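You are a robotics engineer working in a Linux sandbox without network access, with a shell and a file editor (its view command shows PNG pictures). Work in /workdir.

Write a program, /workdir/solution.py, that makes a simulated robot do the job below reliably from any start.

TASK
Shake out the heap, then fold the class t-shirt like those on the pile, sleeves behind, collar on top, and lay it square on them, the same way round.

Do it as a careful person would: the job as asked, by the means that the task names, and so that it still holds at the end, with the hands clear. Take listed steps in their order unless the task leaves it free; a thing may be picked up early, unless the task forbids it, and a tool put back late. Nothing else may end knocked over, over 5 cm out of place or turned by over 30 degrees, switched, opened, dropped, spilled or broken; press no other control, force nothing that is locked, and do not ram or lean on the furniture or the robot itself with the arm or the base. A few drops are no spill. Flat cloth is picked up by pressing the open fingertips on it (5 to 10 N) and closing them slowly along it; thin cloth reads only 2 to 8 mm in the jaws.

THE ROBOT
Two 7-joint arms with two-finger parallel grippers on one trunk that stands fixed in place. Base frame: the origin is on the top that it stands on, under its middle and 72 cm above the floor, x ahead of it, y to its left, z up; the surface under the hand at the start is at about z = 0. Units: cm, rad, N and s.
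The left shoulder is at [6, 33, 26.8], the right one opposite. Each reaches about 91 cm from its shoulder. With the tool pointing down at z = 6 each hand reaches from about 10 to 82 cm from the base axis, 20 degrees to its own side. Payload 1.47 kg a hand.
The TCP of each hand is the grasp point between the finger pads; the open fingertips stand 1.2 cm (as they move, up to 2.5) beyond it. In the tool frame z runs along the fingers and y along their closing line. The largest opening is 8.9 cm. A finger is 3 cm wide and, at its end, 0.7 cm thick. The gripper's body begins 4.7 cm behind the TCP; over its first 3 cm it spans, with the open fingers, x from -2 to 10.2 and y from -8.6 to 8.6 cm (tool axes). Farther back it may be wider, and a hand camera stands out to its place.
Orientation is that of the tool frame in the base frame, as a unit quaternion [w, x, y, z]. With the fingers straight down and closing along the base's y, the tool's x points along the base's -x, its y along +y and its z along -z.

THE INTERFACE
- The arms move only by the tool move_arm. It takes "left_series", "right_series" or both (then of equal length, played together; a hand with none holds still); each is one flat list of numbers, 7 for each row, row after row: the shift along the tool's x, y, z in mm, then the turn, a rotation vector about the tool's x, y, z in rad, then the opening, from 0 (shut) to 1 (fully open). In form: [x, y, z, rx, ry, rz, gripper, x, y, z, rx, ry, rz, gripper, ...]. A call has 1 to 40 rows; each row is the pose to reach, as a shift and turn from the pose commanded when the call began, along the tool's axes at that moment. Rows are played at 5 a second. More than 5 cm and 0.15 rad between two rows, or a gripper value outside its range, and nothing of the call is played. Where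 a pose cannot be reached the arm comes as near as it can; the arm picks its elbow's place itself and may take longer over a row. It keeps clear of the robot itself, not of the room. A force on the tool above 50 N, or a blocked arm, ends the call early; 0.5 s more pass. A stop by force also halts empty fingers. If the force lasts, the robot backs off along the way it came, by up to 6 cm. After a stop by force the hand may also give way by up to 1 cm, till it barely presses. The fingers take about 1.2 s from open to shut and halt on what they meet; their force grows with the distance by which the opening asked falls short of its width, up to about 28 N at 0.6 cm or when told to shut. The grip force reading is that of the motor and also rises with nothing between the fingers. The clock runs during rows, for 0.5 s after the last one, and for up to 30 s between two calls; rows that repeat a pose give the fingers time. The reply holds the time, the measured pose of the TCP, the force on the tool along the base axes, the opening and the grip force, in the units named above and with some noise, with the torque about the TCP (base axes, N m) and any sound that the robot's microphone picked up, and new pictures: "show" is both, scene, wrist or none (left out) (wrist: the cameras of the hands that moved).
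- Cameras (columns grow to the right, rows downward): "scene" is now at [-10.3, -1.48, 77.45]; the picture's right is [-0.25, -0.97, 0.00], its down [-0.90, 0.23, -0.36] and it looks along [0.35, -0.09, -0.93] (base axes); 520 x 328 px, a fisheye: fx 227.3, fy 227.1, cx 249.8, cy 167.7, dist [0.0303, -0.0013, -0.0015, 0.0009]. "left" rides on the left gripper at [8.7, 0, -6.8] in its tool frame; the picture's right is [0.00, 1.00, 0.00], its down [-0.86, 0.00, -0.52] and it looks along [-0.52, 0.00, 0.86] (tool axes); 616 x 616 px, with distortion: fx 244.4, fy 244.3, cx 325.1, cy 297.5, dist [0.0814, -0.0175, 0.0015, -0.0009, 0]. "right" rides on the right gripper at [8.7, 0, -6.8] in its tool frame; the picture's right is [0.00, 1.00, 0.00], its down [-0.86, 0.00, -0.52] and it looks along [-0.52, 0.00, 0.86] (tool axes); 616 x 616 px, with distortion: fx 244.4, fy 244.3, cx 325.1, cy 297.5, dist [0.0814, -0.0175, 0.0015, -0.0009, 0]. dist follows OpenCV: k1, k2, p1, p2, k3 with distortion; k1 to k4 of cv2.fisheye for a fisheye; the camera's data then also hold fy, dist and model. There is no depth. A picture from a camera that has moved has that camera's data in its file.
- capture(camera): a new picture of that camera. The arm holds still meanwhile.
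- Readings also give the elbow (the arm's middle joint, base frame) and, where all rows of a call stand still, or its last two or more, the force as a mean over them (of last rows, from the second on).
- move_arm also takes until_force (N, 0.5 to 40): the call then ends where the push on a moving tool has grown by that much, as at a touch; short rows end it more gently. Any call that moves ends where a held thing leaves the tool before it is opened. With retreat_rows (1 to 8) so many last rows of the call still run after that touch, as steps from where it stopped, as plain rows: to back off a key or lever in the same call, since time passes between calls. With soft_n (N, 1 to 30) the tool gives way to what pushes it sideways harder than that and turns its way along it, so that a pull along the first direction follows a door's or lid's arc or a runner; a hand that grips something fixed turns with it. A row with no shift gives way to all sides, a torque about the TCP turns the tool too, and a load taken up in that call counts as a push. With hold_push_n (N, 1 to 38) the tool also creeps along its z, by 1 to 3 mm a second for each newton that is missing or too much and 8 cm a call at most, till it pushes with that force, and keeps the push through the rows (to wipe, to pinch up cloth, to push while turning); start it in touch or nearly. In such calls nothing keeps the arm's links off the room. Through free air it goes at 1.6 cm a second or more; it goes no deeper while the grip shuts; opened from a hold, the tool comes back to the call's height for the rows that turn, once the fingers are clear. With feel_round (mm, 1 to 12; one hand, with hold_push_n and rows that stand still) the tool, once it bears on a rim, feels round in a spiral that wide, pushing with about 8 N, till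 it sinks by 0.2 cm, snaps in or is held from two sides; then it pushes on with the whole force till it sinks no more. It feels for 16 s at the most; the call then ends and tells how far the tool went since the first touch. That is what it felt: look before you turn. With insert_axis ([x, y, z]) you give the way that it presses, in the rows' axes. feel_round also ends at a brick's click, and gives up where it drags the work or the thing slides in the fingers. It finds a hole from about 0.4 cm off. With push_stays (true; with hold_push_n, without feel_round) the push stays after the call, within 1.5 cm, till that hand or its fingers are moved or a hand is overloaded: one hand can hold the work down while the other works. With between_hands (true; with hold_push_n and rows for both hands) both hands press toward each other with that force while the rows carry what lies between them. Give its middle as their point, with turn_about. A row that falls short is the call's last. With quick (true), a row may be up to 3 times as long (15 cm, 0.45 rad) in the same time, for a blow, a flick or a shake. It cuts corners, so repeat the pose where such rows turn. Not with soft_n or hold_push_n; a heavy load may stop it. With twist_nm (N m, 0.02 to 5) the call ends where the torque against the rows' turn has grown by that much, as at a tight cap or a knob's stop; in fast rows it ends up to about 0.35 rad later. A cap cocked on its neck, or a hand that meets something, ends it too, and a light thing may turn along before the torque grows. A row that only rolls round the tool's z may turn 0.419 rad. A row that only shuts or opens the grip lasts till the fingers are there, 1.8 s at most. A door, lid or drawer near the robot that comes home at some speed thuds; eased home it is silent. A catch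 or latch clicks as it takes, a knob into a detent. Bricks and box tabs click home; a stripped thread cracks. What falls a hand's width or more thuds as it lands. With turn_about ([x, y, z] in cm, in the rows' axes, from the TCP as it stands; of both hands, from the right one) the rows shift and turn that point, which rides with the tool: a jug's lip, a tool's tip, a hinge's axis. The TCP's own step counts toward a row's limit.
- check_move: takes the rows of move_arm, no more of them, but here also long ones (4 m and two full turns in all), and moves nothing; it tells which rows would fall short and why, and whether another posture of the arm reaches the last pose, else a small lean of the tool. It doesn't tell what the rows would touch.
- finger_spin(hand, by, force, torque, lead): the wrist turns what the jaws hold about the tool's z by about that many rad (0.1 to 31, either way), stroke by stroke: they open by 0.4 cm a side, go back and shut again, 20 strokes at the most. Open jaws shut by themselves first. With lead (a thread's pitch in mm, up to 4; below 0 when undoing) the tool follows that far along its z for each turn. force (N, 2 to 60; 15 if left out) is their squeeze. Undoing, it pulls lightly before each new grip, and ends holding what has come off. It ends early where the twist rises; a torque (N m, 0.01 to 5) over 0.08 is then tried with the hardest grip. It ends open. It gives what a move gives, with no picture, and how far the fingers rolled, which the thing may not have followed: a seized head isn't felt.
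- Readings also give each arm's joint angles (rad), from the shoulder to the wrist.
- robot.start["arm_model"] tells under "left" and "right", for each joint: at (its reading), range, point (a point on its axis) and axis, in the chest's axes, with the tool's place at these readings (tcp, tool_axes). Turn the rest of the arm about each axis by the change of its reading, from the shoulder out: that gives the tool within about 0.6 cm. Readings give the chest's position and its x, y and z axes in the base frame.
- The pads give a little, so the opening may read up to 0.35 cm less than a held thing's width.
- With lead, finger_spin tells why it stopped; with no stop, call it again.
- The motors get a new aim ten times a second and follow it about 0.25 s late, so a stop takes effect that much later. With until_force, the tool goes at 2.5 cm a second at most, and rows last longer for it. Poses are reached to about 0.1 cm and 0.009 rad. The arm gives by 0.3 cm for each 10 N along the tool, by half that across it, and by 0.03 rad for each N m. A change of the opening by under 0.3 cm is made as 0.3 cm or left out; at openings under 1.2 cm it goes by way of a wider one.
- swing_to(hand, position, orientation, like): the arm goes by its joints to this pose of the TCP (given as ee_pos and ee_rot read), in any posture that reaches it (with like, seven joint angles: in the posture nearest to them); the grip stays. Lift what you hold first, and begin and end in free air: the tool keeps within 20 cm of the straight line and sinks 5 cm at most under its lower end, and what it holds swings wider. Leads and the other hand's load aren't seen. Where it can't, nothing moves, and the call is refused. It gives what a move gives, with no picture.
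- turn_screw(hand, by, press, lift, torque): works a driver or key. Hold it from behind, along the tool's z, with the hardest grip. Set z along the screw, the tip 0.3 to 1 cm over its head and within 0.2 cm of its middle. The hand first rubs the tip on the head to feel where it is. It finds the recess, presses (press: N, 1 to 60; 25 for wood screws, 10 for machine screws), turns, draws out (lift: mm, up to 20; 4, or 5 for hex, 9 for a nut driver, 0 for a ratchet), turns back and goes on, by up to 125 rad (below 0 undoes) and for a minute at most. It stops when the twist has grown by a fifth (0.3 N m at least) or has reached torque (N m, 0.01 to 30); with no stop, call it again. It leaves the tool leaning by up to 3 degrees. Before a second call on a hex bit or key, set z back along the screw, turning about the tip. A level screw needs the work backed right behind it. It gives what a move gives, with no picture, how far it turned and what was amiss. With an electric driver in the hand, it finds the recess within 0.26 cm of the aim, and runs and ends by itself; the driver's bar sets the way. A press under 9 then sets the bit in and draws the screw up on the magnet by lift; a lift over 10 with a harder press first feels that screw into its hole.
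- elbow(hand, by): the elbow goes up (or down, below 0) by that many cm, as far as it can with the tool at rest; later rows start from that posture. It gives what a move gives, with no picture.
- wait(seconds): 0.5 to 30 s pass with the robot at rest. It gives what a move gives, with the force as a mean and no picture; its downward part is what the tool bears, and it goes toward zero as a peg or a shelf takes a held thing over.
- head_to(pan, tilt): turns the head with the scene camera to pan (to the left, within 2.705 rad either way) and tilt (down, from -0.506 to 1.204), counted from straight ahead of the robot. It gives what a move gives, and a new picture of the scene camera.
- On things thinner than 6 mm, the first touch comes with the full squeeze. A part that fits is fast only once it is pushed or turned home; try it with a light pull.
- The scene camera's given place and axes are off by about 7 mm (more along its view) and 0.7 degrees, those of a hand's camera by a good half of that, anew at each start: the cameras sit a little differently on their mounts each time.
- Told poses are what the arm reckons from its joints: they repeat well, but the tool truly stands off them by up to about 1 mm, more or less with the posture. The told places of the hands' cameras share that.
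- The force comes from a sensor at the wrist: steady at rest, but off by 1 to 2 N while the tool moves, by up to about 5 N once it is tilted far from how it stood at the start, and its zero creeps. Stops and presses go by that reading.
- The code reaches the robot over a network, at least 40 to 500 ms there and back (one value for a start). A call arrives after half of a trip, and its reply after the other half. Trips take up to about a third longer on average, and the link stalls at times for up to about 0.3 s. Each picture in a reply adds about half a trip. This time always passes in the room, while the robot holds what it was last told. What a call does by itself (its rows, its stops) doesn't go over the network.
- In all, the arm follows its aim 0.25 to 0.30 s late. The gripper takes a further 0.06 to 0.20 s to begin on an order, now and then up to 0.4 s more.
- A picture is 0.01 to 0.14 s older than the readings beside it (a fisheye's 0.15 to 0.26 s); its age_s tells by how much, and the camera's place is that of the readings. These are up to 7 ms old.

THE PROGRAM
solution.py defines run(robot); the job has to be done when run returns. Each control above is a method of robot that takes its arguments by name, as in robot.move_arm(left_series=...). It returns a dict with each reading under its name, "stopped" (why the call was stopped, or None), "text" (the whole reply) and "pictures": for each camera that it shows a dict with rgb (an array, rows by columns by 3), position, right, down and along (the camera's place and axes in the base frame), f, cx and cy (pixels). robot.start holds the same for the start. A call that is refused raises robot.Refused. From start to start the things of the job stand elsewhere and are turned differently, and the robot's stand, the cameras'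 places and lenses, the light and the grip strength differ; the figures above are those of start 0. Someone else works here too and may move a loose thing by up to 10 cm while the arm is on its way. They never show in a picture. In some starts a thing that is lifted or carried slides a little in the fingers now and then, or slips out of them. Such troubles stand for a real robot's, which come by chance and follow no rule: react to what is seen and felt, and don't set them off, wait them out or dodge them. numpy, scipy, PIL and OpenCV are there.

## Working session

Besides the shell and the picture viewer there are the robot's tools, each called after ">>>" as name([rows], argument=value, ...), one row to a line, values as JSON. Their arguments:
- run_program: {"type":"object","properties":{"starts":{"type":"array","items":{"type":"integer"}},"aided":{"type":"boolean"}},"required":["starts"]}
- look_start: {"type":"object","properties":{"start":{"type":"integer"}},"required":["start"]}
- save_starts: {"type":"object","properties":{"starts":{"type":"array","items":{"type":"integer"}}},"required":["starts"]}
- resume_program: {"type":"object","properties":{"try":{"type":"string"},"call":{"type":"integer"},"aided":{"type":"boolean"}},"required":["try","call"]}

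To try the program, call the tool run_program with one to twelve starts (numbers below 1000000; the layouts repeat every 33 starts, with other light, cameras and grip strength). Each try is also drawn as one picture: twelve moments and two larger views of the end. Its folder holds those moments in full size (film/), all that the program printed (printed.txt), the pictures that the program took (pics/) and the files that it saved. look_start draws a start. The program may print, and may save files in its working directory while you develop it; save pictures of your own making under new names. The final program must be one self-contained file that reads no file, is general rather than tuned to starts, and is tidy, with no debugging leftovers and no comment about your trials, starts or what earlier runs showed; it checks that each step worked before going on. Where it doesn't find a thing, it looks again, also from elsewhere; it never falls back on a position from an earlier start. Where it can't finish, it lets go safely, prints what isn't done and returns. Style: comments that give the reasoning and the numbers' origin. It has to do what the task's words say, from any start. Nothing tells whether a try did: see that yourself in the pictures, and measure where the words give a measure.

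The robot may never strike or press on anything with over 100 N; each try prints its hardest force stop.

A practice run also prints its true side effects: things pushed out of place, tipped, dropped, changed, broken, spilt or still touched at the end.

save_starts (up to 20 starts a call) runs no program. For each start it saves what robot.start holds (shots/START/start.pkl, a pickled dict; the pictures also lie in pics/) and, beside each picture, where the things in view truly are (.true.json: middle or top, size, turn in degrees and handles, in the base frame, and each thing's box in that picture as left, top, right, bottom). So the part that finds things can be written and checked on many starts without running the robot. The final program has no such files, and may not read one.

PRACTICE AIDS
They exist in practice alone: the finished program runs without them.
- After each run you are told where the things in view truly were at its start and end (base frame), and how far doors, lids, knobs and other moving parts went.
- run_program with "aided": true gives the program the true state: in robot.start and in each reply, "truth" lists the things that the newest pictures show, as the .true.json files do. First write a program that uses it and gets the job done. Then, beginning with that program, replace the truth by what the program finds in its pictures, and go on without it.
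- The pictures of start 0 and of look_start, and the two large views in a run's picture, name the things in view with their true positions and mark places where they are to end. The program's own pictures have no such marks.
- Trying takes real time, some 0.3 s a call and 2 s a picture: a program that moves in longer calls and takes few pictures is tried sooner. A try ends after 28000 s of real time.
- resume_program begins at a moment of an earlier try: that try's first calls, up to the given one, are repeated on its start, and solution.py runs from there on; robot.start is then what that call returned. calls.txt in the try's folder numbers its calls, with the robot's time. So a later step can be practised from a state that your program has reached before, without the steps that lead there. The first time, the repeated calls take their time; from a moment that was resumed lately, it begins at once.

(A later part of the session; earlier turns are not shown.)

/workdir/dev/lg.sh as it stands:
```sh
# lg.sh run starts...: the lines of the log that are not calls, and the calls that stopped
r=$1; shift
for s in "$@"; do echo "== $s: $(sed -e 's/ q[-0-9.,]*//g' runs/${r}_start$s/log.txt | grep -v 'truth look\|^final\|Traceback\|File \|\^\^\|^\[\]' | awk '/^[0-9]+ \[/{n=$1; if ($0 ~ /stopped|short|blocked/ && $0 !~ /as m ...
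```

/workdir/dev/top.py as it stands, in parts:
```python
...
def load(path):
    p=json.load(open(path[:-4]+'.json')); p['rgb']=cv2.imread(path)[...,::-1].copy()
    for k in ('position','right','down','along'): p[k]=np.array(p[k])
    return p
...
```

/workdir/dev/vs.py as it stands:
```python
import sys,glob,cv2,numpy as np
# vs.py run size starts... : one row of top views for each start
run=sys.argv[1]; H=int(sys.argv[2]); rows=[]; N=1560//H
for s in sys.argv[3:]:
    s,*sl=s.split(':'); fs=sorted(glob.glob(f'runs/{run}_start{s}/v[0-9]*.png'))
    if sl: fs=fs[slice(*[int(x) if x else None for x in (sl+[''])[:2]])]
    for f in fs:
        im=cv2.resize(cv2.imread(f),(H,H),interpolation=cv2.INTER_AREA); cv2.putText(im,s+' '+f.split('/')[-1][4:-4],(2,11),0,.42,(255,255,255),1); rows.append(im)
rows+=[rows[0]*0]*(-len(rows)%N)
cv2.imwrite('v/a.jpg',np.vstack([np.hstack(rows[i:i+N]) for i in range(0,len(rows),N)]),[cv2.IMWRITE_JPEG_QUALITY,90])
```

```bash
cd /workdir; for s in 6 8 9 12 10; do echo == $s; grep '^D \|^elbow\|refused\|^like' runs/011_start$s/log.txt | cut -c1-200; done; for s in 1 4 15 3 5; do echo == $s; grep -v '^[A-D] \|File\|KEYS\|^    \| way ' runs/011_start$s/log.txt | tail -4 | cut -c1-420; done
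```

```text
== 6
like 0.8,-0.4,1.4,1.9,0.4,1.4,1.6
elbow -5.7,37.5,53.8
D sling q0 | 0,0: 1.00 l:body | 0.5,0: OK | 0.9,0: OK | 0.5,35: OK | 0.8,35: OK
D sling q-1 | 0,0: 1.00 l:body | 0.5,0: OK | 0.9,0: OK | 0.5,35: OK | 0.8,35: OK
D sling q2 | 0,0: 0.00 l:joint 7 | 0.5,0: 0.00 l:joint 7 | 0.9,0: 0.00 l:joint 2, 7 | 0.5,35: 0.00 l:joint 7 | 0.8,35: 0.00 l:joint 7
D fold q0 | 0,0: 0.70 l:body | 0.5,0: OK | 0.9,0: OK | 0.5,35: OK | 0.8,35: OK
D fold q-1 | 0,0: 0.70 l:body | 0.5,0: OK | 0.9,0: OK | 0.5,35: OK | 0.8,35: OK
D fold q2 | 0,0: 0.00 l:joint 7 | 0.5,0: 0.00 l:joint 7 | 0.9,0: 0.00 l:joint 2, 7 | 0.5,35: 0.00 l:joint 7 | 0.8,35: 0.00 l:joint 7
elbow -15.1,41.5,46.0
D sling q0 | 0,0: 1.00 l:body | 0.5,0: OK | 0.9,0: OK | 0.5,35: OK | 0.8,35: OK
D sling q-1 | 0,0: 1.00 l:body | 0.5,0: OK | 0.9,0: OK | 0.5,35: OK | 0.8,35: OK
D sling q2 | 0,0: 0.00 l:joint 7 | 0.5,0: 0.00 l:joint 7 | 0.9,0: 0.00 l:joint 2, 7 | 0.5,35: 0.00 l:joint 7 | 0.8,35: 0.00 l:joint 7
D fold q0 | 0,0: 0.70 l:body | 0.5,0: OK | 0.9,0: OK | 0.5,35: OK | 0.8,35: OK
D fold q-1 | 0,0: 0.70 l:body | 0.5,0: OK | 0.9,0: OK | 0.5,35: OK | 0.8,35: OK
D fold q2 | 0,0: 0.00 l:joint 7 | 0.5,0: 0.00 l:joint 7 | 0.9,0: 0.00 l:joint 2, 7 | 0.5,35: 0.00 l:joint 7 | 0.8,35: 0.00 l:joint 7
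elbow -20.6,40.2,38.0
D sling q0 | 0,0: 0.97 l:body | 0.5,0: OK | 0.9,0: OK | 0.5,35: OK | 0.8,35: OK
D sling q-1 | 0,0: 1.00 l:body | 0.5,0: OK | 0.9,0: OK | 0.5,35: OK | 0.8,35: OK
D sling q2 | 0,0: 0.00 l:joint 7 | 0.5,0: 0.00 l:joint 7 | 0.9,0: 0.00 l:joint 2, 7 | 0.5,35: 0.00 l:joint 7 | 0.8,35: 0.00 l:joint 7
D fold q0 | 0,0: 0.70 l:body | 0.5,0: OK | 0.9,0: OK | 0.5,35: OK | 0.8,35: OK
D fold q-1 | 0,0: 0.70 l:body | 0.5,0: OK | 0.9,0: OK | 0.5,35: OK | 0.8,35: OK
D fold q2 | 0,0: 0.00 l:joint 7 | 0.5,0: 0.00 l:joint 7 | 0.9,0: 0.00 l:joint 2, 7 | 0.5,35: 0.00 l:joint 7 | 0.8,35: 0.00 l:joint 7
== 8
like 0.6,-0.4,1.6,1.8,0.4,1.4,1.9
elbow -7.2,35.8,53.3
D sling q0 | 0,0: OK | 0.5,0: OK | 0.9,0: OK | 0.5,35: OK | 0.8,35: OK
D sling q-1 | 0,0: OK | 0.5,0: OK | 0.9,0: OK | 0.5,35: OK | 0.8,35: OK
D sling q2 | 0,0: 0.00 l:joint 7 | 0.5,0: 0.00 l:joint 7 | 0.9,0: 0.00 l:joint 7 | 0.5,35: 0.00 l:joint 7 | 0.8,35: 0.00 l:joint 7
D fold q0 | 0,0: 0.70 l:body | 0.5,0: OK | 0.9,0: OK | 0.5,35: OK | 0.8,35: OK
D fold q-1 | 0,0: 0.73 l:body | 0.5,0: OK | 0.9,0: OK | 0.5,35: OK | 0.8,35: OK
D fold q2 | 0,0: 0.00 l:joint 7 | 0.5,0: 0.00 l:joint 7 | 0.9,0: 0.00 l:joint 7 | 0.5,35: 0.00 l:joint 7 | 0.8,35: 0.00 l:joint 7
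elbow -16.0,39.4,45.8
D sling q0 | 0,0: OK | 0.5,0: OK | 0.9,0: OK | 0.5,35: OK | 0.8,35: OK
D sling q-1 | 0,0: OK | 0.5,0: OK | 0.9,0: OK | 0.5,35: OK | 0.8,35: OK
D sling q2 | 0,0: 0.00 l:joint 7 | 0.5,0: OK | 0.9,0: OK | 0.5,35: OK | 0.8,35: OK
D fold q0 | 0,0: 0.70 l:body | 0.5,0: OK | 0.9,0: OK | 0.5,35: OK | 0.8,35: OK
D fold q-1 | 0,0: 0.70 l:body | 0.5,0: OK | 0.9,0: OK | 0.5,35: OK | 0.8,35: OK
D fold q2 | 0,0: 0.00 l:joint 7 | 0.5,0: OK | 0.9,0: OK | 0.5,35: OK | 0.8,35: OK
elbow -21.1,38.1,38.1
D sling q0 | 0,0: OK | 0.5,0: OK | 0.9,0: OK | 0.5,35: OK | 0.8,35: OK
D sling q-1 | 0,0: OK | 0.5,0: OK | 0.9,0: OK | 0.5,35: OK | 0.8,35: OK
D sling q2 | 0,0: 0.00 l:joint 7 | 0.5,0: 0.00 l:joint 7 | 0.9,0: 0.00 l:joint 7 | 0.5,35: 0.00 l:joint 7 | 0.8,35: 0.00 l:joint 7
D fold q0 | 0,0: 0.73 l:body | 0.5,0: OK | 0.9,0: OK | 0.5,35: OK | 0.8,35: OK
D fold q-1 | 0,0: 0.73 l:body | 0.5,0: OK | 0.9,0: OK | 0.5,35: OK | 0.8,35: OK
D fold q2 | 0,0: 0.00 l:joint 7 | 0.5,0: 0.00 l:joint 7 | 0.9,0: 0.00 l:joint 7 | 0.5,35: 0.00 l:joint 7 | 0.8,35: 0.00 l:joint 7
== 9
like 1.2,-0.5,0.9,2.1,0.4,1.3,1.4
elbow -1.8,42.0,54.1
D sling q0 | 0,0: 0.83 l:body | 0.5,0: OK | 0.9,0: OK | 0.5,35: OK | 0.8,35: OK
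D sling q-1 | 0,0: 0.83 l:body | 0.5,0: OK | 0.9,0: OK | 0.5,35: OK | 0.8,35: OK
D sling q2 | 0,0: 0.83 l:body | 0.5,0: OK | 0.9,0: OK | 0.5,35: OK | 0.8,35: OK
D fold q0 | 0,0: 0.43 l:body | 0.5,0: 0.77 l:body | 0.9,0: 0.90 l:body | 0.5,35: OK | 0.8,35: OK
D fold q-1 | 0,0: 0.40 l:body | 0.5,0: 0.80 l:body | 0.9,0: 0.97 l:body | 0.5,35: OK | 0.8,35: OK
D fold q2 | 0,0: 0.40 l:body | 0.5,0: 0.80 l:body | 0.9,0: 0.93 l:body | 0.5,35: OK | 0.8,35: OK
elbow -13.0,45.8,45.7
D sling q0 | 0,0: 0.83 l:body | 0.5,0: OK | 0.9,0: OK | 0.5,35: OK | 0.8,35: OK
D sling q-1 | 0,0: 0.83 l:body | 0.5,0: OK | 0.9,0: OK | 0.5,35: OK | 0.8,35: OK
D sling q2 | 0,0: 0.83 l:body | 0.5,0: OK | 0.9,0: OK | 0.5,35: OK | 0.8,35: OK
D fold q0 | 0,0: 0.40 l:body | 0.5,0: 0.77 l:body | 0.9,0: 0.93 l:body | 0.5,35: OK | 0.8,35: OK
D fold q-1 | 0,0: 0.43 l:body | 0.5,0: 0.80 l:body | 0.9,0: 0.97 l:body | 0.5,35: OK | 0.8,35: OK
D fold q2 | 0,0: 0.37 l:body | 0.5,0: 0.80 l:body | 0.9,0: 0.93 l:body | 0.5,35: OK | 0.8,35: OK
elbow -18.9,44.4,38.5
D sling q0 | 0,0: 0.83 l:body | 0.5,0: OK | 0.9,0: OK | 0.5,35: OK | 0.8,35: OK
D sling q-1 | 0,0: 0.83 l:body | 0.5,0: OK | 0.9,0: OK | 0.5,35: OK | 0.8,35: OK
D sling q2 | 0,0: 0.83 l:body | 0.5,0: OK | 0.9,0: OK | 0.5,35: OK | 0.8,35: OK
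D fold q0 | 0,0: 0.40 l:body | 0.5,0: 0.77 l:body | 0.9,0: 0.93 l:body | 0.5,35: OK | 0.8,35: OK
D fold q-1 | 0,0: 0.40 l:body | 0.5,0: 0.80 l:body | 0.9,0: 0.97 l:body | 0.5,35: OK | 0.8,35: OK
D fold q2 | 0,0: 0.43 l:body | 0.5,0: 0.83 l:body | 0.9,0: 0.93 l:body | 0.5,35: OK | 0.8,35: OK
== 12
like 0.7,-0.4,1.4,1.9,0.4,1.4,1.8
elbow -6.3,36.3,53.7
D sling q0 | 0,0: 0.87 l:body | 0.5,0: OK | 0.9,0: OK | 0.5,35: OK | 0.8,35: OK
D sling q-1 | 0,0: 0.87 l:body | 0.5,0: OK | 0.9,0: OK | 0.5,35: OK | 0.8,35: OK
D sling q2 | 0,0: 0.00 l:joint 7 | 0.5,0: 0.00 l:joint 7 | 0.9,0: 0.00 l:joint 2, 7 | 0.5,35: 0.00 l:joint 7 | 0.8,35: 0.00 l:joint 7
D fold q0 | 0,0: 0.57 l:body | 0.5,0: 0.90 l:body | 0.9,0: OK | 0.5,35: 1.00 l:body | 0.8,35: OK
D fold q-1 | 0,0: 0.57 l:body | 0.5,0: 0.97 l:body | 0.9,0: OK | 0.5,35: OK | 0.8,35: OK
D fold q2 | 0,0: 0.00 l:joint 7 | 0.5,0: 0.00 l:joint 7 | 0.9,0: 0.00 l:joint 2, 7 | 0.5,35: 0.00 l:joint 7 | 0.8,35: 0.00 l:joint 7
elbow -15.9,39.5,45.9
D sling q0 | 0,0: 0.87 l:body | 0.5,0: OK | 0.9,0: OK | 0.5,35: OK | 0.8,35: OK
D sling q-1 | 0,0: 0.87 l:body | 0.5,0: OK | 0.9,0: OK | 0.5,35: OK | 0.8,35: OK
D sling q2 | 0,0: 0.87 l:body | 0.5,0: OK | 0.9,0: 0.60 l:other arm | 0.5,35: OK | 0.8,35: OK
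D fold q0 | 0,0: 0.57 l:body | 0.5,0: 0.90 l:body | 0.9,0: 1.00 l:body | 0.5,35: 1.00 l:body | 0.8,35: OK
D fold q-1 | 0,0: 0.57 l:body | 0.5,0: 0.93 l:body | 0.9,0: OK | 0.5,35: OK | 0.8,35: OK
D fold q2 | 0,0: 0.57 l:body | 0.5,0: 0.93 l:body | 0.9,0: 0.60 l:other arm | 0.5,35: 1.00 l:body | 0.8,35: OK
elbow -21.1,37.8,38.0
D sling q0 | 0,0: 0.83 l:body | 0.5,0: OK | 0.9,0: OK | 0.5,35: OK | 0.8,35: OK
D sling q-1 | 0,0: 0.87 l:body | 0.5,0: OK | 0.9,0: OK | 0.5,35: OK | 0.8,35: OK
D sling q2 | 0,0: 0.87 l:body | 0.5,0: OK | 0.9,0: 0.67 l:other arm | 0.5,35: OK | 0.8,35: OK
D fold q0 | 0,0: 0.57 l:body | 0.5,0: 0.90 l:body | 0.9,0: 1.00 l:body | 0.5,35: 1.00 l:body | 0.8,35: OK
D fold q-1 | 0,0: 0.57 l:body | 0.5,0: 0.97 l:body | 0.9,0: OK | 0.5,35: OK | 0.8,35: OK
D fold q2 | 0,0: 0.57 l:body | 0.5,0: 0.93 l:body | 0.9,0: 0.67 l:other arm | 0.5,35: 1.00 l:body | 0.8,35: OK
== 10
like 1.5,-0.6,0.7,2.2,0.4,1.4,1.0
elbow 2.2,45.5,53.6
D sling q0 | 0,0: 0.97 l:body | 0.5,0: OK | 0.9,0: OK | 0.5,35: OK | 0.8,35: OK
D sling q-1 | 0,0: 0.97 l:body | 0.5,0: OK | 0.9,0: OK | 0.5,35: OK | 0.8,35: OK
D sling q2 | 0,0: 0.90 l:body | 0.5,0: OK | 0.9,0: OK | 0.5,35: OK | 0.8,35: OK
D fold q0 | 0,0: 0.50 l:body | 0.5,0: OK | 0.9,0: OK | 0.5,35: OK | 0.8,35: OK
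D fold q-1 | 0,0: 0.47 l:body | 0.5,0: OK | 0.9,0: OK | 0.5,35: OK | 0.8,35: OK
D fold q2 | 0,0: 0.47 l:body | 0.5,0: 1.00 l:body | 0.9,0: OK | 0.5,35: OK | 0.8,35: OK
elbow -9.0,50.0,46.1
D sling q0 | 0,0: 0.97 l:body | 0.5,0: OK | 0.9,0: OK | 0.5,35: OK | 0.8,35: OK
D sling q-1 | 0,0: 0.97 l:body | 0.5,0: OK | 0.9,0: OK | 0.5,35: OK | 0.8,35: OK
D sling q2 | 0,0: 0.93 l:body | 0.5,0: OK | 0.9,0: OK | 0.5,35: OK | 0.8,35: OK
D fold q0 | 0,0: 0.47 l:body | 0.5,0: OK | 0.9,0: OK | 0.5,35: OK | 0.8,35: OK
D fold q-1 | 0,0: 0.50 l:body | 0.5,0: OK | 0.9,0: OK | 0.5,35: OK | 0.8,35: OK
D fold q2 | 0,0: 0.50 l:body | 0.5,0: OK | 0.9,0: OK | 0.5,35: OK | 0.8,35: OK
elbow -16.9,48.6,37.7
D sling q0 | 0,0: 0.93 l:body | 0.5,0: OK | 0.9,0: OK | 0.5,35: OK | 0.8,35: OK
D sling q-1 | 0,0: 0.97 l:body | 0.5,0: OK | 0.9,0: OK | 0.5,35: OK | 0.8,35: OK
D sling q2 | 0,0: 0.93 l:body | 0.5,0: OK | 0.9,0: OK | 0.5,35: OK | 0.8,35: OK
D fold q0 | 0,0: 0.50 l:body | 0.5,0: OK | 0.9,0: OK | 0.5,35: OK | 0.8,35: OK
D fold q-1 | 0,0: 0.47 l:body | 0.5,0: OK | 0.9,0: OK | 0.5,35: OK | 0.8,35: OK
D fold q2 | 0,0: 0.50 l:body | 0.5,0: OK | 0.9,0: OK | 0.5,35: OK | 0.8,35: OK
== 1
29 [78 t=52.8] follow<travel L -14.2,11.0,31.1 w0.0 F0 q1.5,-0.8,0.6,2.3,0.4,1.5,1.1 R -22.2,-21.9,31.1 w0.0 F0 q2.1,-0.7,0.5,2.3,0.3,1.5,-1.4  left hand out of reach, approached as far as the arm can: row 6 (row 6: the arm would meet the robot's body; short by 1.1 cm and 0.0 rad)
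Traceback (most recent call last):
<run_path>.Setback: a hand fell short of where it was sent

== 4
33 [114 t=60.4] follow<travel L -16.3,7.8,30.4 w0.0 F0 q1.4,-0.6,0.6,2.3,0.4,1.4,1.5 R -25.3,-18.6,30.1 w0.0 F0 q2.2,-0.5,0.4,2.3,0.2,1.4,-1.8  left hand out of reach, approached as far as the arm can: row 8 (row 8: the arm would meet the robot's body; short by 4.3 cm and 0.0 rad)
Traceback (most recent call last):
<run_path>.Setback: a hand fell short of where it was sent

== 15
   goals {'left': ('-16.7,3.4,29.0', '-0.9'), 'right': ('-28.7,-6.2,29.0', '3.8')}
Traceback (most recent call last):
<run_path>.Setback: there is no room for the hands to pass

== 3
   goals {'left': ('-17.1,-3.3,29.0', '-1.2'), 'right': ('-31.4,-9.0,29.0', '3.5')}
Traceback (most recent call last):
<run_path>.Setback: there is no room for the hands to pass

== 5
   goals {'left': ('-16.7,-1.2,29.0', '-1.2'), 'right': ('-31.3,-6.1,29.0', '3.5')}
Traceback (most recent call last):
<run_path>.Setback: there is no room for the hands to pass
```

```bash
cd /workdir; for s in 4 5 15 34 13; do grep -B4 FLAT runs/010_start$s/log.txt | grep '^[0-9]' | tail -1 | cut -c1-40; done; sed -e 's/ q[-0-9.,]*//g' runs/010_start34/log.txt | grep '^[0-9]' | cut -c1-42 | awk '{printf "%s %s %s %s; ", $1,$2,$3,$4}'; echo; sed -n '80,86p' runs/010_start34/calls.txt | cut -c1-200; grep -v '^[0-9]' runs/010_start34/log.txt | cut -c1-200 | tail -12
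```

```text
175 [2386 t=416.6] follow<travel L 29.5,
94 [1449 t=215.4] follow<travel L 39.4,-
94 [1328 t=216.2] follow<travel L 41.4,-
82 [1066 t=198.1] follow<travel L 13.6,1
98 [1508 t=237.9] follow<travel L 38.5,-
1 [5 t=4.0] survey<run; 2 [10 t=6.3] look_round<survey; 3 [15 t=9.2] look_round<survey; 4 [20 t=12.1] look_round<survey; 5 [24 t=15.2] follow<travel; 6 [26 t=16.9] straighten<follow; 7 [28 t=18.8] follow<travel; 8 [30 t=20.2] straighten<follow; 10 [33 t=22.1] follow<travel; 12 [40 t=26.6] follow<travel; 13 [43 t=28.2] straighten<follow; 14 [44 t=30.3] follow<travel; 15 [46 t=32.2] straighten<follow; 16 [48 t=34.0] straighten<follow; 17 [50 t=35.6] follow<travel; 18 [52 t=37.3] straighten<follow; 19 [55 t=39.6] follow<travel; 20 [56 t=41.0] straighten<follow; 22 [59 t=43.1] follow<travel; 24 [85 t=54.2] run<run; 25 [88 t=57.2] follow<travel; 26 [90 t=59.0] straighten<follow; 27 [92 t=61.1] follow<travel; 29 [106 t=64.1] follow<travel; 30 [202 t=72.1] pinch<take_corner; 31 [260 t=77.2] follow<travel; 32 [288 t=79.4] shake<draw_out; 33 [329 t=83.1] move<draw_out; 34 [352 t=85.1] move<let_go; 35 [356 t=87.4] follow<travel; 36 [357 t=88.9] straighten<follow; 38 [364 t=92.2] follow<travel; 39 [366 t=93.7] straighten<follow; 40 [373 t=95.7] follow<travel; 41 [409 t=99.4] pinch<take_corner; 42 [474 t=105.4] follow<travel; 43 [497 t=107.7] shake<draw_out; 44 [524 t=111.1] move<draw_out; 45 [541 t=113.7] follow<travel; 46 [552 t=115.4] straighten<follow; 47 [570 t=117.9] follow<travel; 48 [581 t=119.3] straighten<follow; 50 [605 t=122.0] follow<travel; 51 [639 t=125.2] pinch<take_corner; 52 [707 t=132.8] move<spread; 53 [725 t=135.1] move<spread; 54 [733 t=136.1] move<spread; 55 [761 t=138.7] shake<spread; 56 [797 t=142.6] move<spread; 57 [816 t=144.7] move<let_go; 58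 [823 t=148.5] follow<travel; 59 [825 t=150.3] straighten<follow; 60 [828 t=152.3] straighten<follow; 62 [831 t=154.9] follow<travel; 63 [833 t=156.5] straighten<follow; 65 [838 t=160.2] follow<travel; 66 [839 t=161.6] straighten<follow; 67 [841 t=163.1] straighten<follow; 68 [846 t=164.5] follow<travel; 69 [892 t=168.2] pinch<lay_by_hem; 70 [940 t=171.7] move<lay_by_hem; 71 [967 t=173.9] shake<lay_by_hem; 72 [1023 t=179.2] move<lay_by_hem; 73 [1038 t=181.3] move<let_go; 74 [1043 t=184.1] follow<travel; 75 [1046 t=185.7] straighten<follow; 76 [1048 t=187.4] straighten<follow; 77 [1052 t=190.2] follow<travel; 78 [1054 t=191.9] straighten<follow; 80 [1060 t=194.6] follow<travel; 81 [1064 t=196.3] straighten<follow; 82 [1066 t=198.1] follow<travel; 84 [1075 t=202.1] follow<travel; 85 [1081 t=204.1] straighten<follow; 86 [1085 t=205.8] straighten<follow; 87 [1092 t=208.6] follow<travel; 88 [1104 t=210.8] follow<travel; 89 [1244 t=218.5] pinch<fold_over; 90 [1294 t=221.4] move<fold_over; 91 [1347 t=225.3] move<let_go; 92 [1355 t=230.5] follow<travel; 93 [1359 t=232.5] follow<travel; 94 [1364 t=234.7] straighten<follow; 96 [1369 t=237.2] follow<travel; 98 [1375 t=240.0] follow<travel; 99 [1378 t=241.6] straighten<follow; 100 [1385 t=245.8] follow<travel; 101 [1389 t=248.2] straighten<follow; 102 [1440 t=253.6] follow<travel; 103 [1583 t=261.8] pinch<fold_over; 104 [1627 t=264.8] move<fold_over; 105 [1680 t=269.0] move<let_go; 106 [1687 t=271.5] follow<travel; 
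80 194.6 s move_arm
81 196.3 s swing_to
82 198.1 s move_arm
83 198.4 s capture
84 202.1 s move_arm
85 204.1 s swing_to
86 205.8 s swing_to
    self.travel(**{hand: pose})
    ~~~~~~~~~~~^^^^^^^^^^^^^^^^
  File "solution.py", line 1165, in _travelled
    try: _travel(self, height, **goals)
         ~~~~~~~^^^^^^^^^^^^^^^^^^^^^^^
  File "solution.py", line 645, in travel
    self.follow({h: best[h] + [goals[h]] for h in goals})
    ~~~~~~~~~~~^^^^^^^^^^^^^^^^^^^^^^^^^^^^^^^^^^^^^^^^^^
  File "solution.py", line 659, in follow
    raise Setback(self.now["stopped"] or "a hand fell short of where it was sent")
<run_path>.Setback: a hand fell short of where it was sent
```

```bash
cd /workdir; python3 - <<'E'
import pickle,numpy as np
np.set_printoptions(precision=1,suppress=True)
t=pickle.load(open('dev/tabs.pkl','rb'))
for s,v in t.items(): print(s,np.degrees(np.arctan2(v['normals'][0,1],v['normals'][0,0])).round(),v['limits'],v['walls'])
import glob
for f in sorted(glob.glob('runs/010_start*/state.pkl')):
    v=pickle.load(open(f,'rb'))['table']; print(f[14:-10],np.degrees(np.arctan2(v['normals'][0,1],v['normals'][0,0])).round(),v['limits'],v['walls'])
E
grep -h "^final" runs/010_start*/log.txt | tr '\n' ';'
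```

```text
0 46.0 [36.5 68.5 44.  81.5] [2]
2 45.0 [35.5 67.5 43.  81. ] [2]
7 44.0 [35.5 67.5 44.  82. ] [2]
11 45.0 [36. 68. 44. 82.] [2]
14 45.0 [36.5 69.  44.5 83. ] [2]
28 45.0 [35.5 67.5 44.  81. ] [2]
1 44.0 [ 37.   26.5 115.5  53.5] [3]
10 45.0 [ 40.5  36.  108.   43. ] [3]
6 46.0 [ 37.5  32.  115.   49.5] [3]
17 45.0 [ 40.5  36.  108.   43. ] [3]
20 45.0 [ 41.   32.5 110.   48.5] [3]
25 45.0 [ 35.5  31.  114.   48.5] [3]
1 44.0 [ 36.5  26.  115.5  54. ] [3]
12 45.0 [ 40.5  26.  108.5  52. ] [3]
13 45.0 [ 41.   26.  110.   53.5] [3]
15 45.0 [ 40.   26.5 108.5  53. ] [3]
3 45.0 [ 41.5  25.5 111.5  54.5] [3]
34 45.0 [ 37.  26. 117.  54.] [3]
4 46.0 [ 41.5  26.  109.   53.5] [3]
5 45.0 [ 42.   26.  115.   54.5] [3]
6 45.0 [ 37.5  31.  115.5  50. ] [3]
final 1 14.3,-17.3 39.3 0.1 0.0;final -1 42.1,7.6 -132.1 1.7 0.0;final 1 15.8,-16.1 42.1 1.3 0.0;final -1 43.5,10.3 -135.0 -0.3 0.2;final 1 16.3,-16.7 39.3 1.7 0.0;final -1 46.3,9.9 -140.7 -0.7 0.1;final 1 16.3,-15.9 39.3 1.4 0.0;final -1 43.5,9.5 -135.0 0.2 0.0;final 1 17.1,-16.7 39.3 2.0 0.0;final -1 48.6,12.1 -155.7 -0.6 0.0;final 1 14.3,-16.7 39.3 0.5 0.0;final -1 42.1,8.2 -132.1 1.4 0.0;final 1 -43.3,2.4 27.1 -6.3 0.0;final -1 -44.9,-12.3 45.0 -9.9 2.7;final 1 16.3,-15.3 39.3 2.7 0.6;final -1 45.2,16.1 -155.7 -1.0 0.1;final 1 16.3,-15.9 39.3 2.4 0.0;final -1 47.8,14.1 -155.7 -0.9 0.0;final 1 15.7,-15.5 45.0 0.4 0.0;final -1 39.9,10.3 -129.3 0.6 0.6;final 1 13.7,-16.7 39.3 -1.3 0.0;final -1 38.3,11.1 -125.7 0.8 0.0;final 1 16.3,-15.3 39.3 2.5 0.6;final -1 47.8,13.3 -155.7 -0.9 0.0;
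```

View /workdir/runs/010_start35/film.png

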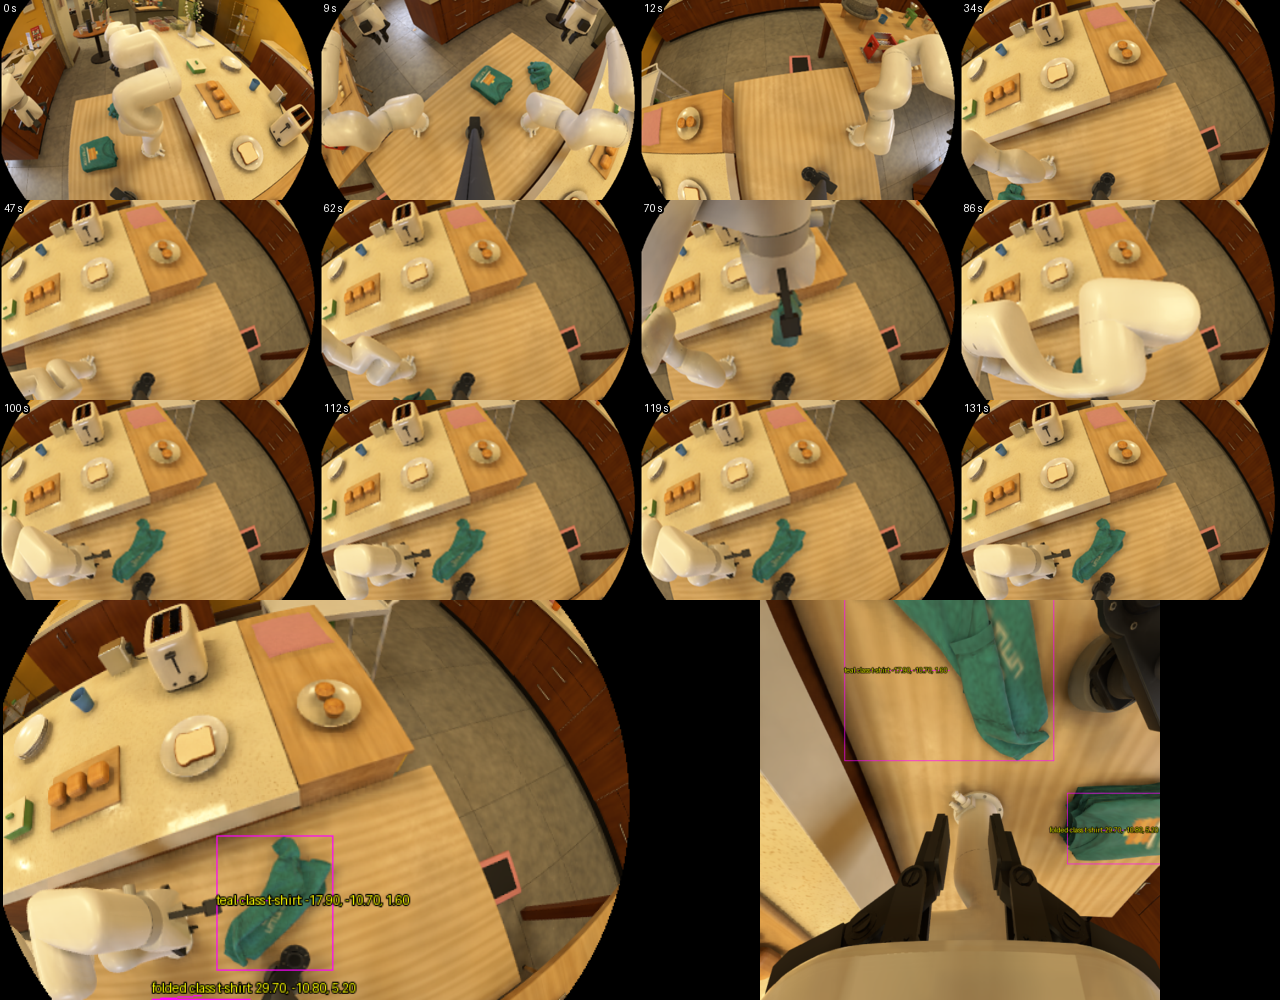

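```bash
cd /workdir; python3 dev/vs.py 010 156 1:1:11 3:1:11 4:1:11 6:1:11 8:1 12:1 13:1:7 5:1:6 15:1:6 && bash dev/lg.sh 010 1 3 4 6 13 | tr ';' '\n' | grep 'laid\|==\|no hem\|FLAT' | cut -c1-110
```

```text
== 1: @20 pile -26.7,-18.0 -47.5 21.5,17.6,4.8 variant 0 0 /workdir/runs/010_start1
@91 laid 10.8,-9.1 -151.0 width 28.9 top 36.2 span -20.7,15.5 area 990.6875 print 0.0
@91 FLAT
== 3: @21 pile -20.1,-16.3 -68.6 21.9,17.9,4.8 variant 1 1 /workdir/runs/010_start3
@88 laid 8.4,5.2 147.3 width 30.9 top 35.0 span -17.8,22.7 area 1011.75 print 0.0
@103 laid 40.1,0.2 0.8 width 33.0 top 37.7 span -18.0,20.4 area 1120.3125 print 0.0
@103 FLAT
== 4: @21 pile -18.0,-13.7 -24.4 21.4,17.8,6.5 variant 2 0 /workdir/runs/010_start4
@159 laid 7.9,-1.5 -177.8 width 31.1 top 33.0 span -17.5,20.7 area 939.6875 print 0.0
@175 laid 39.9,0.5 1.1 width 31.3 top 42.1 span -21.5,20.8 area 1357.5625 print 0.0
@175 FLAT
== 6: @21 pile -24.7,-9.8 -29.7 21.6,17.8,5.4 variant 0 0 /workdir/runs/010_start6
@85 laid 25.5,18.3 79.6 width 28.8 top 40.6 span -15.9,19.9 area 1168.8125 print 20.875
@97 laid 41.1,1.2 0.4 width 30.3 top 36.5 span -21.9,19.8 area 1156.6875 print 0.0
@97 FLAT
== 13: @20 pile -21.6,-9.3 -33.3 21.7,18.1,5.8 variant 2 1 /workdir/runs/010_start13
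@98 laid 39.0,-0.1 -1.8 width 30.3 top 38.0 span -22.3,20.6 area 1224.9375 print 0.0
@98 FLAT
```

```bash
cd /workdir; wc -l src/*.py dev/*.py; cat src/a_base.py src/b_sight.py
```

```text
   169 src/a_base.py
    95 src/b_sight.py
   245 src/c_room.py
   196 src/d_hands.py
   130 src/e_eyes.py
   210 src/f_open.py
    52 src/g_lay.py
    64 dev/base0.py
    23 dev/cam.py
    75 dev/dbg.py
   100 dev/e10.py
    84 dev/e11.py
    75 dev/e7.py
    45 dev/e8.py
    72 dev/e9.py
    34 dev/kin.py
    23 dev/lay.py
    59 dev/mock.py
     9 dev/mont.py
    33 dev/pl.py
    18 dev/pl2.py
    18 dev/sheet.py
    27 dev/sw.py
    14 dev/t1.py
    24 dev/t2.py
    25 dev/t3.py
    11 dev/t4.py
     6 dev/t5.py
    15 dev/top.py
    12 dev/tops.py
    10 dev/vs.py
  1973 total
import numpy as np
import cv2
from scipy import ndimage, optimize
from scipy.spatial.transform import Rotation

UP = np.array([0.0, 0.0, 1.0])
HANDS = ("left", "right")
OTHER = {"left": "right", "right": "left"}
SIDES = {"left": 1, "right": -1}
SHOULDER = {"left": np.array([6.0, 33.0, 26.8]), "right": np.array([6.0, -33.0, 26.8])}
MAX_OPENING = 8.9


def unit(v):
    v = np.asarray(v, float)
    return v / (np.linalg.norm(v, axis=-1, keepdims=True) + 1e-12)


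def wrap(angle):
    return (angle + np.pi) % (2 * np.pi) - np.pi


def heading(v):
    v = np.asarray(v, float)
    return np.arctan2(v[..., 1], v[..., 0])


def along(angle):
    return np.stack([np.cos(angle), np.sin(angle)], -1)


def left_of(v):
    v = np.asarray(v, float)
    return np.stack([-v[..., 1], v[..., 0]], -1)


def at_height(xy, z):
    xy = np.asarray(xy, float)[..., :2]
    return np.concatenate([xy, np.broadcast_to(np.asarray(z, float)[..., None], xy.shape[:-1] + (1,))], -1)


# ---------------------------------------------------------------- cameras

def project(pic, points):
    """Pixels of base-frame points, and whether the picture shows them."""
    d = np.asarray(points, float) - pic["position"]
    x, y, z = d @ pic["right"], d @ pic["down"], d @ pic["along"]
    k = pic["dist"]
    if pic["model"] == "fisheye":
        r = np.hypot(x, y) + 1e-9
        angle = np.arctan2(r, z)
        bent = angle * np.polyval([k[3], k[2], k[1], k[0], 1.0], angle ** 2)
        u, v = x / r * bent, y / r * bent
        seen = angle < 1.05  # the lens goes black a little beyond this
    else:
        a, b = x / np.maximum(z, 1e-3), y / np.maximum(z, 1e-3)
        r2 = a * a + b * b
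        gain = np.polyval([k[4], k[1], k[0], 1.0], r2)
        u = a * gain + 2 * k[2] * a * b + k[3] * (r2 + 2 * a * a)
        v = b * gain + k[2] * (r2 + 2 * b * b) + 2 * k[3] * a * b
        seen = (z > 0.1) & (r2 < 3.2)  # the picture's corners; beyond, the polynomial turns back
    px = np.stack([pic["f"] * u + pic["cx"], pic["fy"] * v + pic["cy"]], -1)
    rows, cols = pic["rgb"].shape[:2]
    seen &= (px[..., 0] > 1) & (px[..., 0] < cols - 2) & (px[..., 1] > 1) & (px[..., 1] < rows - 2)
    return px, seen


# ---------------------------------------------------------------- moving

def tool_axes(camera_heading, lean=(0.0, 0.0)):
    """Fingers down, the camera's side toward a heading; then the fingertips swung out by lean (rad)."""
    c, s = np.cos(camera_heading), np.sin(camera_heading)
    upright = np.array([[c, s, 0.0], [s, -c, 0.0], [0.0, 0.0, -1.0]])
    return Rotation.from_rotvec([lean[1], -lean[0], 0.0]).as_matrix() @ upright


def bearing(hand, p):
    return heading(np.asarray(p, float)[..., :2] - SHOULDER[hand][:2])


class Pose:
    """A hand's place, the heading of its camera side, its lean and its opening in cm."""

    def __init__(self, p, turn, lean=(0.0, 0.0), opening=0.0):
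        self.p, self.turn = np.array(p, float), float(turn)
        self.lean, self.opening = np.array(lean, float), float(opening)

    def but(self, **changes):
        return Pose(**{**vars(self), **changes})

    def shifted(self, by):
        return self.but(p=self.p + by)

    def toward(self, other, t):
        return Pose(**{k: v + (vars(other)[k] - v) * t for k, v in vars(self).items()})

    def axes(self):
        return tool_axes(self.turn, self.lean)


class Arms:
    """Moves the hands through poses given in the base frame."""

    def __init__(self, robot):
        self.robot, self.now = robot, robot.start
        self.asked = {h: self.now[h + "_grip_width"] for h in HANDS}

    def call(self, name, **arguments):
        self.now = getattr(self.robot, name)(**arguments)
        return self.now

    def width(self, hand):
        return self.now[hand + "_grip_width"]

    def measured(self, hand):
        w, x, y, z = self.now[hand + "_ee_rot"]
        return np.array(self.now[hand + "_ee_pos"], float), Rotation.from_quat([x, y, z, w]).as_matrix()

    def pose(self, hand):
        p, axes = self.measured(hand)
        lean = unit(axes[:2, 2]) * np.arccos(np.clip(-axes[2, 2], -1, 1))
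        upright = Rotation.from_rotvec([-lean[1], lean[0], 0.0]).as_matrix() @ axes
        # The last joint reads zero with the camera facing away from the shoulder; it tells which
        # of the headings a full turn apart the wrist is really at.
        roll = self.now[hand + "_joint angles"][6] * SIDES[hand]
        guess = bearing(hand, p) + roll
        return Pose(p, guess + wrap(heading(upright[:, 0]) - guess), lean, self.asked[hand])

    def go(self, step=4.8, rest=0, **arguments):
        """left, right: a Pose or a list of them, played together, at most step cm a row."""
        ways = {h: arguments.pop(h) for h in HANDS if h in arguments}
        ways = {h: [self.pose(h)] + (w if isinstance(w, list) else [w]) for h, w in ways.items()}
        legs = max(len(w) for w in ways.values())
        ways = {h: w + w[-1:] * (legs - len(w)) for h, w in ways.items()}
        most_turn = 0.42 if arguments.get("quick") else 0.14
        rows = {h: [] for h in ways}
        for i in range(1, legs):
            count = 1
            for w in ways.values():
                a, b = w[i - 1], w[i]
                swing = np.hypot(b.turn - a.turn, np.linalg.norm(b.lean - a.lean))
                count = max(count, np.linalg.norm(b.p - a.p) / step, swing / most_turn)
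            count = int(np.ceil(count - 0.01))
            for h, w in ways.items():
                rows[h] += [w[i - 1].toward(w[i], (k + 1) / count) for k in range(count)]
        return self.play({h: r + r[-1:] * rest for h, r in rows.items()}, **arguments)

    def play(self, rows, show=None, **options):
        """Sends rows as they are; False where the robot stopped."""
        total = len(next(iter(rows.values())))
        for first in range(0, total, 40):
            series = {}
            for hand, poses in rows.items():
                p, axes = self.measured(hand)
                numbers = []
                for pose in poses[first:first + 40]:
                    numbers += [*(10 * axes.T @ (pose.p - p)),
                                *Rotation.from_matrix(axes.T @ pose.axes()).as_rotvec(),
                                np.clip(pose.opening / MAX_OPENING, 0, 1)]
                    self.asked[hand] = pose.opening
                series[hand + "_series"] = [round(float(n), 4) for n in numbers]
            if show and first + 40 >= total:
                series["show"] = show
            if self.call("move_arm", **series, **options)["stopped"]:
                return False
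        return True

    def picture(self, camera):
        return self.robot.capture(camera=camera)["pictures"][camera]


# ---------------------------------------------------------------- seeing from above

class Grid:
    """Square cells on the table's plane; arrays over it are indexed [x, y]."""

    def __init__(self, middle, half, cell):
        self.cell, self.corner = cell, np.asarray(middle, float)[:2] - half
        steps = np.arange(0, 2 * half, cell)
        self.xy = self.corner + np.stack(np.meshgrid(steps, steps, indexing="ij"), -1)

    def read(self, array, xy, outside=0.0):
        """The array's values at places, interpolated."""
        index = np.moveaxis((np.asarray(xy, float)[..., :2] - self.corner) / self.cell, -1, 0)
        flat = ndimage.map_coordinates(array.astype(np.float32), index.reshape(2, -1), order=1, cval=outside)
        return flat.reshape(index.shape[1:])


def log_colours(pic, points):
    """log(R/G), log(B/G) and log(G) where the points show; the ratios hardly change with the light."""
    px, seen = project(pic, points)
    px = np.where(seen[..., None], px, 0).astype(np.float32)
    smooth = cv2.GaussianBlur(pic["rgb"].astype(np.float32), (0, 0), 0.7)
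    r, g, b = np.moveaxis(np.log(cv2.remap(smooth, px[..., 0], px[..., 1], cv2.INTER_LINEAR) + 3), -1, 0)
    return np.stack([r - g, b - g, g], -1), seen


def behind(eye, points, balls):
    """Which points the balls (x, y, z, radius) hide from the eye."""
    rays = unit(points - eye).astype(np.float32)
    hidden = np.zeros(rays.shape[:-1], bool)
    for ball in balls:
        distance = np.linalg.norm(ball[:3] - eye)
        if distance > ball[3]:
            hidden |= rays @ ((ball[:3] - eye) / distance) > np.sqrt(1 - (ball[3] / distance) ** 2)
    return hidden


class View:
    """The cloth around a place as seen from above, put together from pictures."""

    def __init__(self, sights, middle, height=0.5, half=34.0, cell=0.25):
        """sights: (picture, balls that stand in its way), the best first."""
        self.grid = Grid(middle, half, cell)
        points = at_height(self.grid.xy, height)
        self.colours, self.seen = np.zeros(points.shape, np.float32), np.zeros(points.shape[:2], bool)
        for pic, balls in sights:
            colours, seen = log_colours(pic, points)
            seen &= ~behind(pic["position"], points, balls) & ~self.seen
            if pic["model"] != "fisheye":
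                # The fingertips reach up to 25 rows below the middle of a hand camera's picture.
                seen &= project(pic, points)[0][..., 1] < pic["cy"] + 20
            self.colours[seen] = colours[seen]
            self.seen |= seen
        self.teal = self.seen & is_cloth(self.colours)

    def pieces(self, allowed=True):
        """The pieces of cloth larger than a palm, their prints included."""
        labels, _ = ndimage.label(ndimage.binary_opening(self.teal & allowed))
        large = [k for k, cells in enumerate(np.bincount(labels.ravel())) if k and cells * self.grid.cell ** 2 > 60]
        return [ndimage.binary_fill_holes((labels == k) | (self.orange() & hull(labels == k))) for k in large]

    def orange(self):
        """The print is redder and much less blue than the table's wood."""
        wood = np.median(self.colours[self.seen & ~self.teal & ndimage.binary_dilation(self.teal, iterations=24)], 0)
        off = self.colours - wood
        return ndimage.binary_opening(self.seen & (off[..., 0] > 0.1) & (off[..., 1] < -0.2) & (off[..., 2] > -0.65))

    def area(self, mask):
        return np.count_nonzero(mask) * self.grid.cell ** 2


def hull(mask):
    filled = np.zeros(mask.shape, np.uint8)
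    if mask.any():
        cv2.fillConvexPoly(filled, cv2.convexHull(cv2.findNonZero(mask.astype(np.uint8))), 1)
    return filled > 0


def corner(points, outward):
    """The cloth's last point in a direction, and the way out through it."""
    depth = points @ unit(outward)
    tip = points[depth > depth.max() - 0.4].mean(0)
    return tip, unit(tip - points[np.linalg.norm(points - tip, axis=1) < 4].mean(0))


def farthest(points, place):
    return corner(points, points[np.argmax(np.linalg.norm(points - place[:2], axis=1))] - place[:2])


def box(points):
    """Middle, heading of the long side, length and width of the least rectangle round points."""
    middle, sides, degrees = cv2.minAreaRect(points.astype(np.float32))
    return np.array(middle), np.radians(degrees + 90 * (sides[1] > sides[0])), max(sides), min(sides)
```

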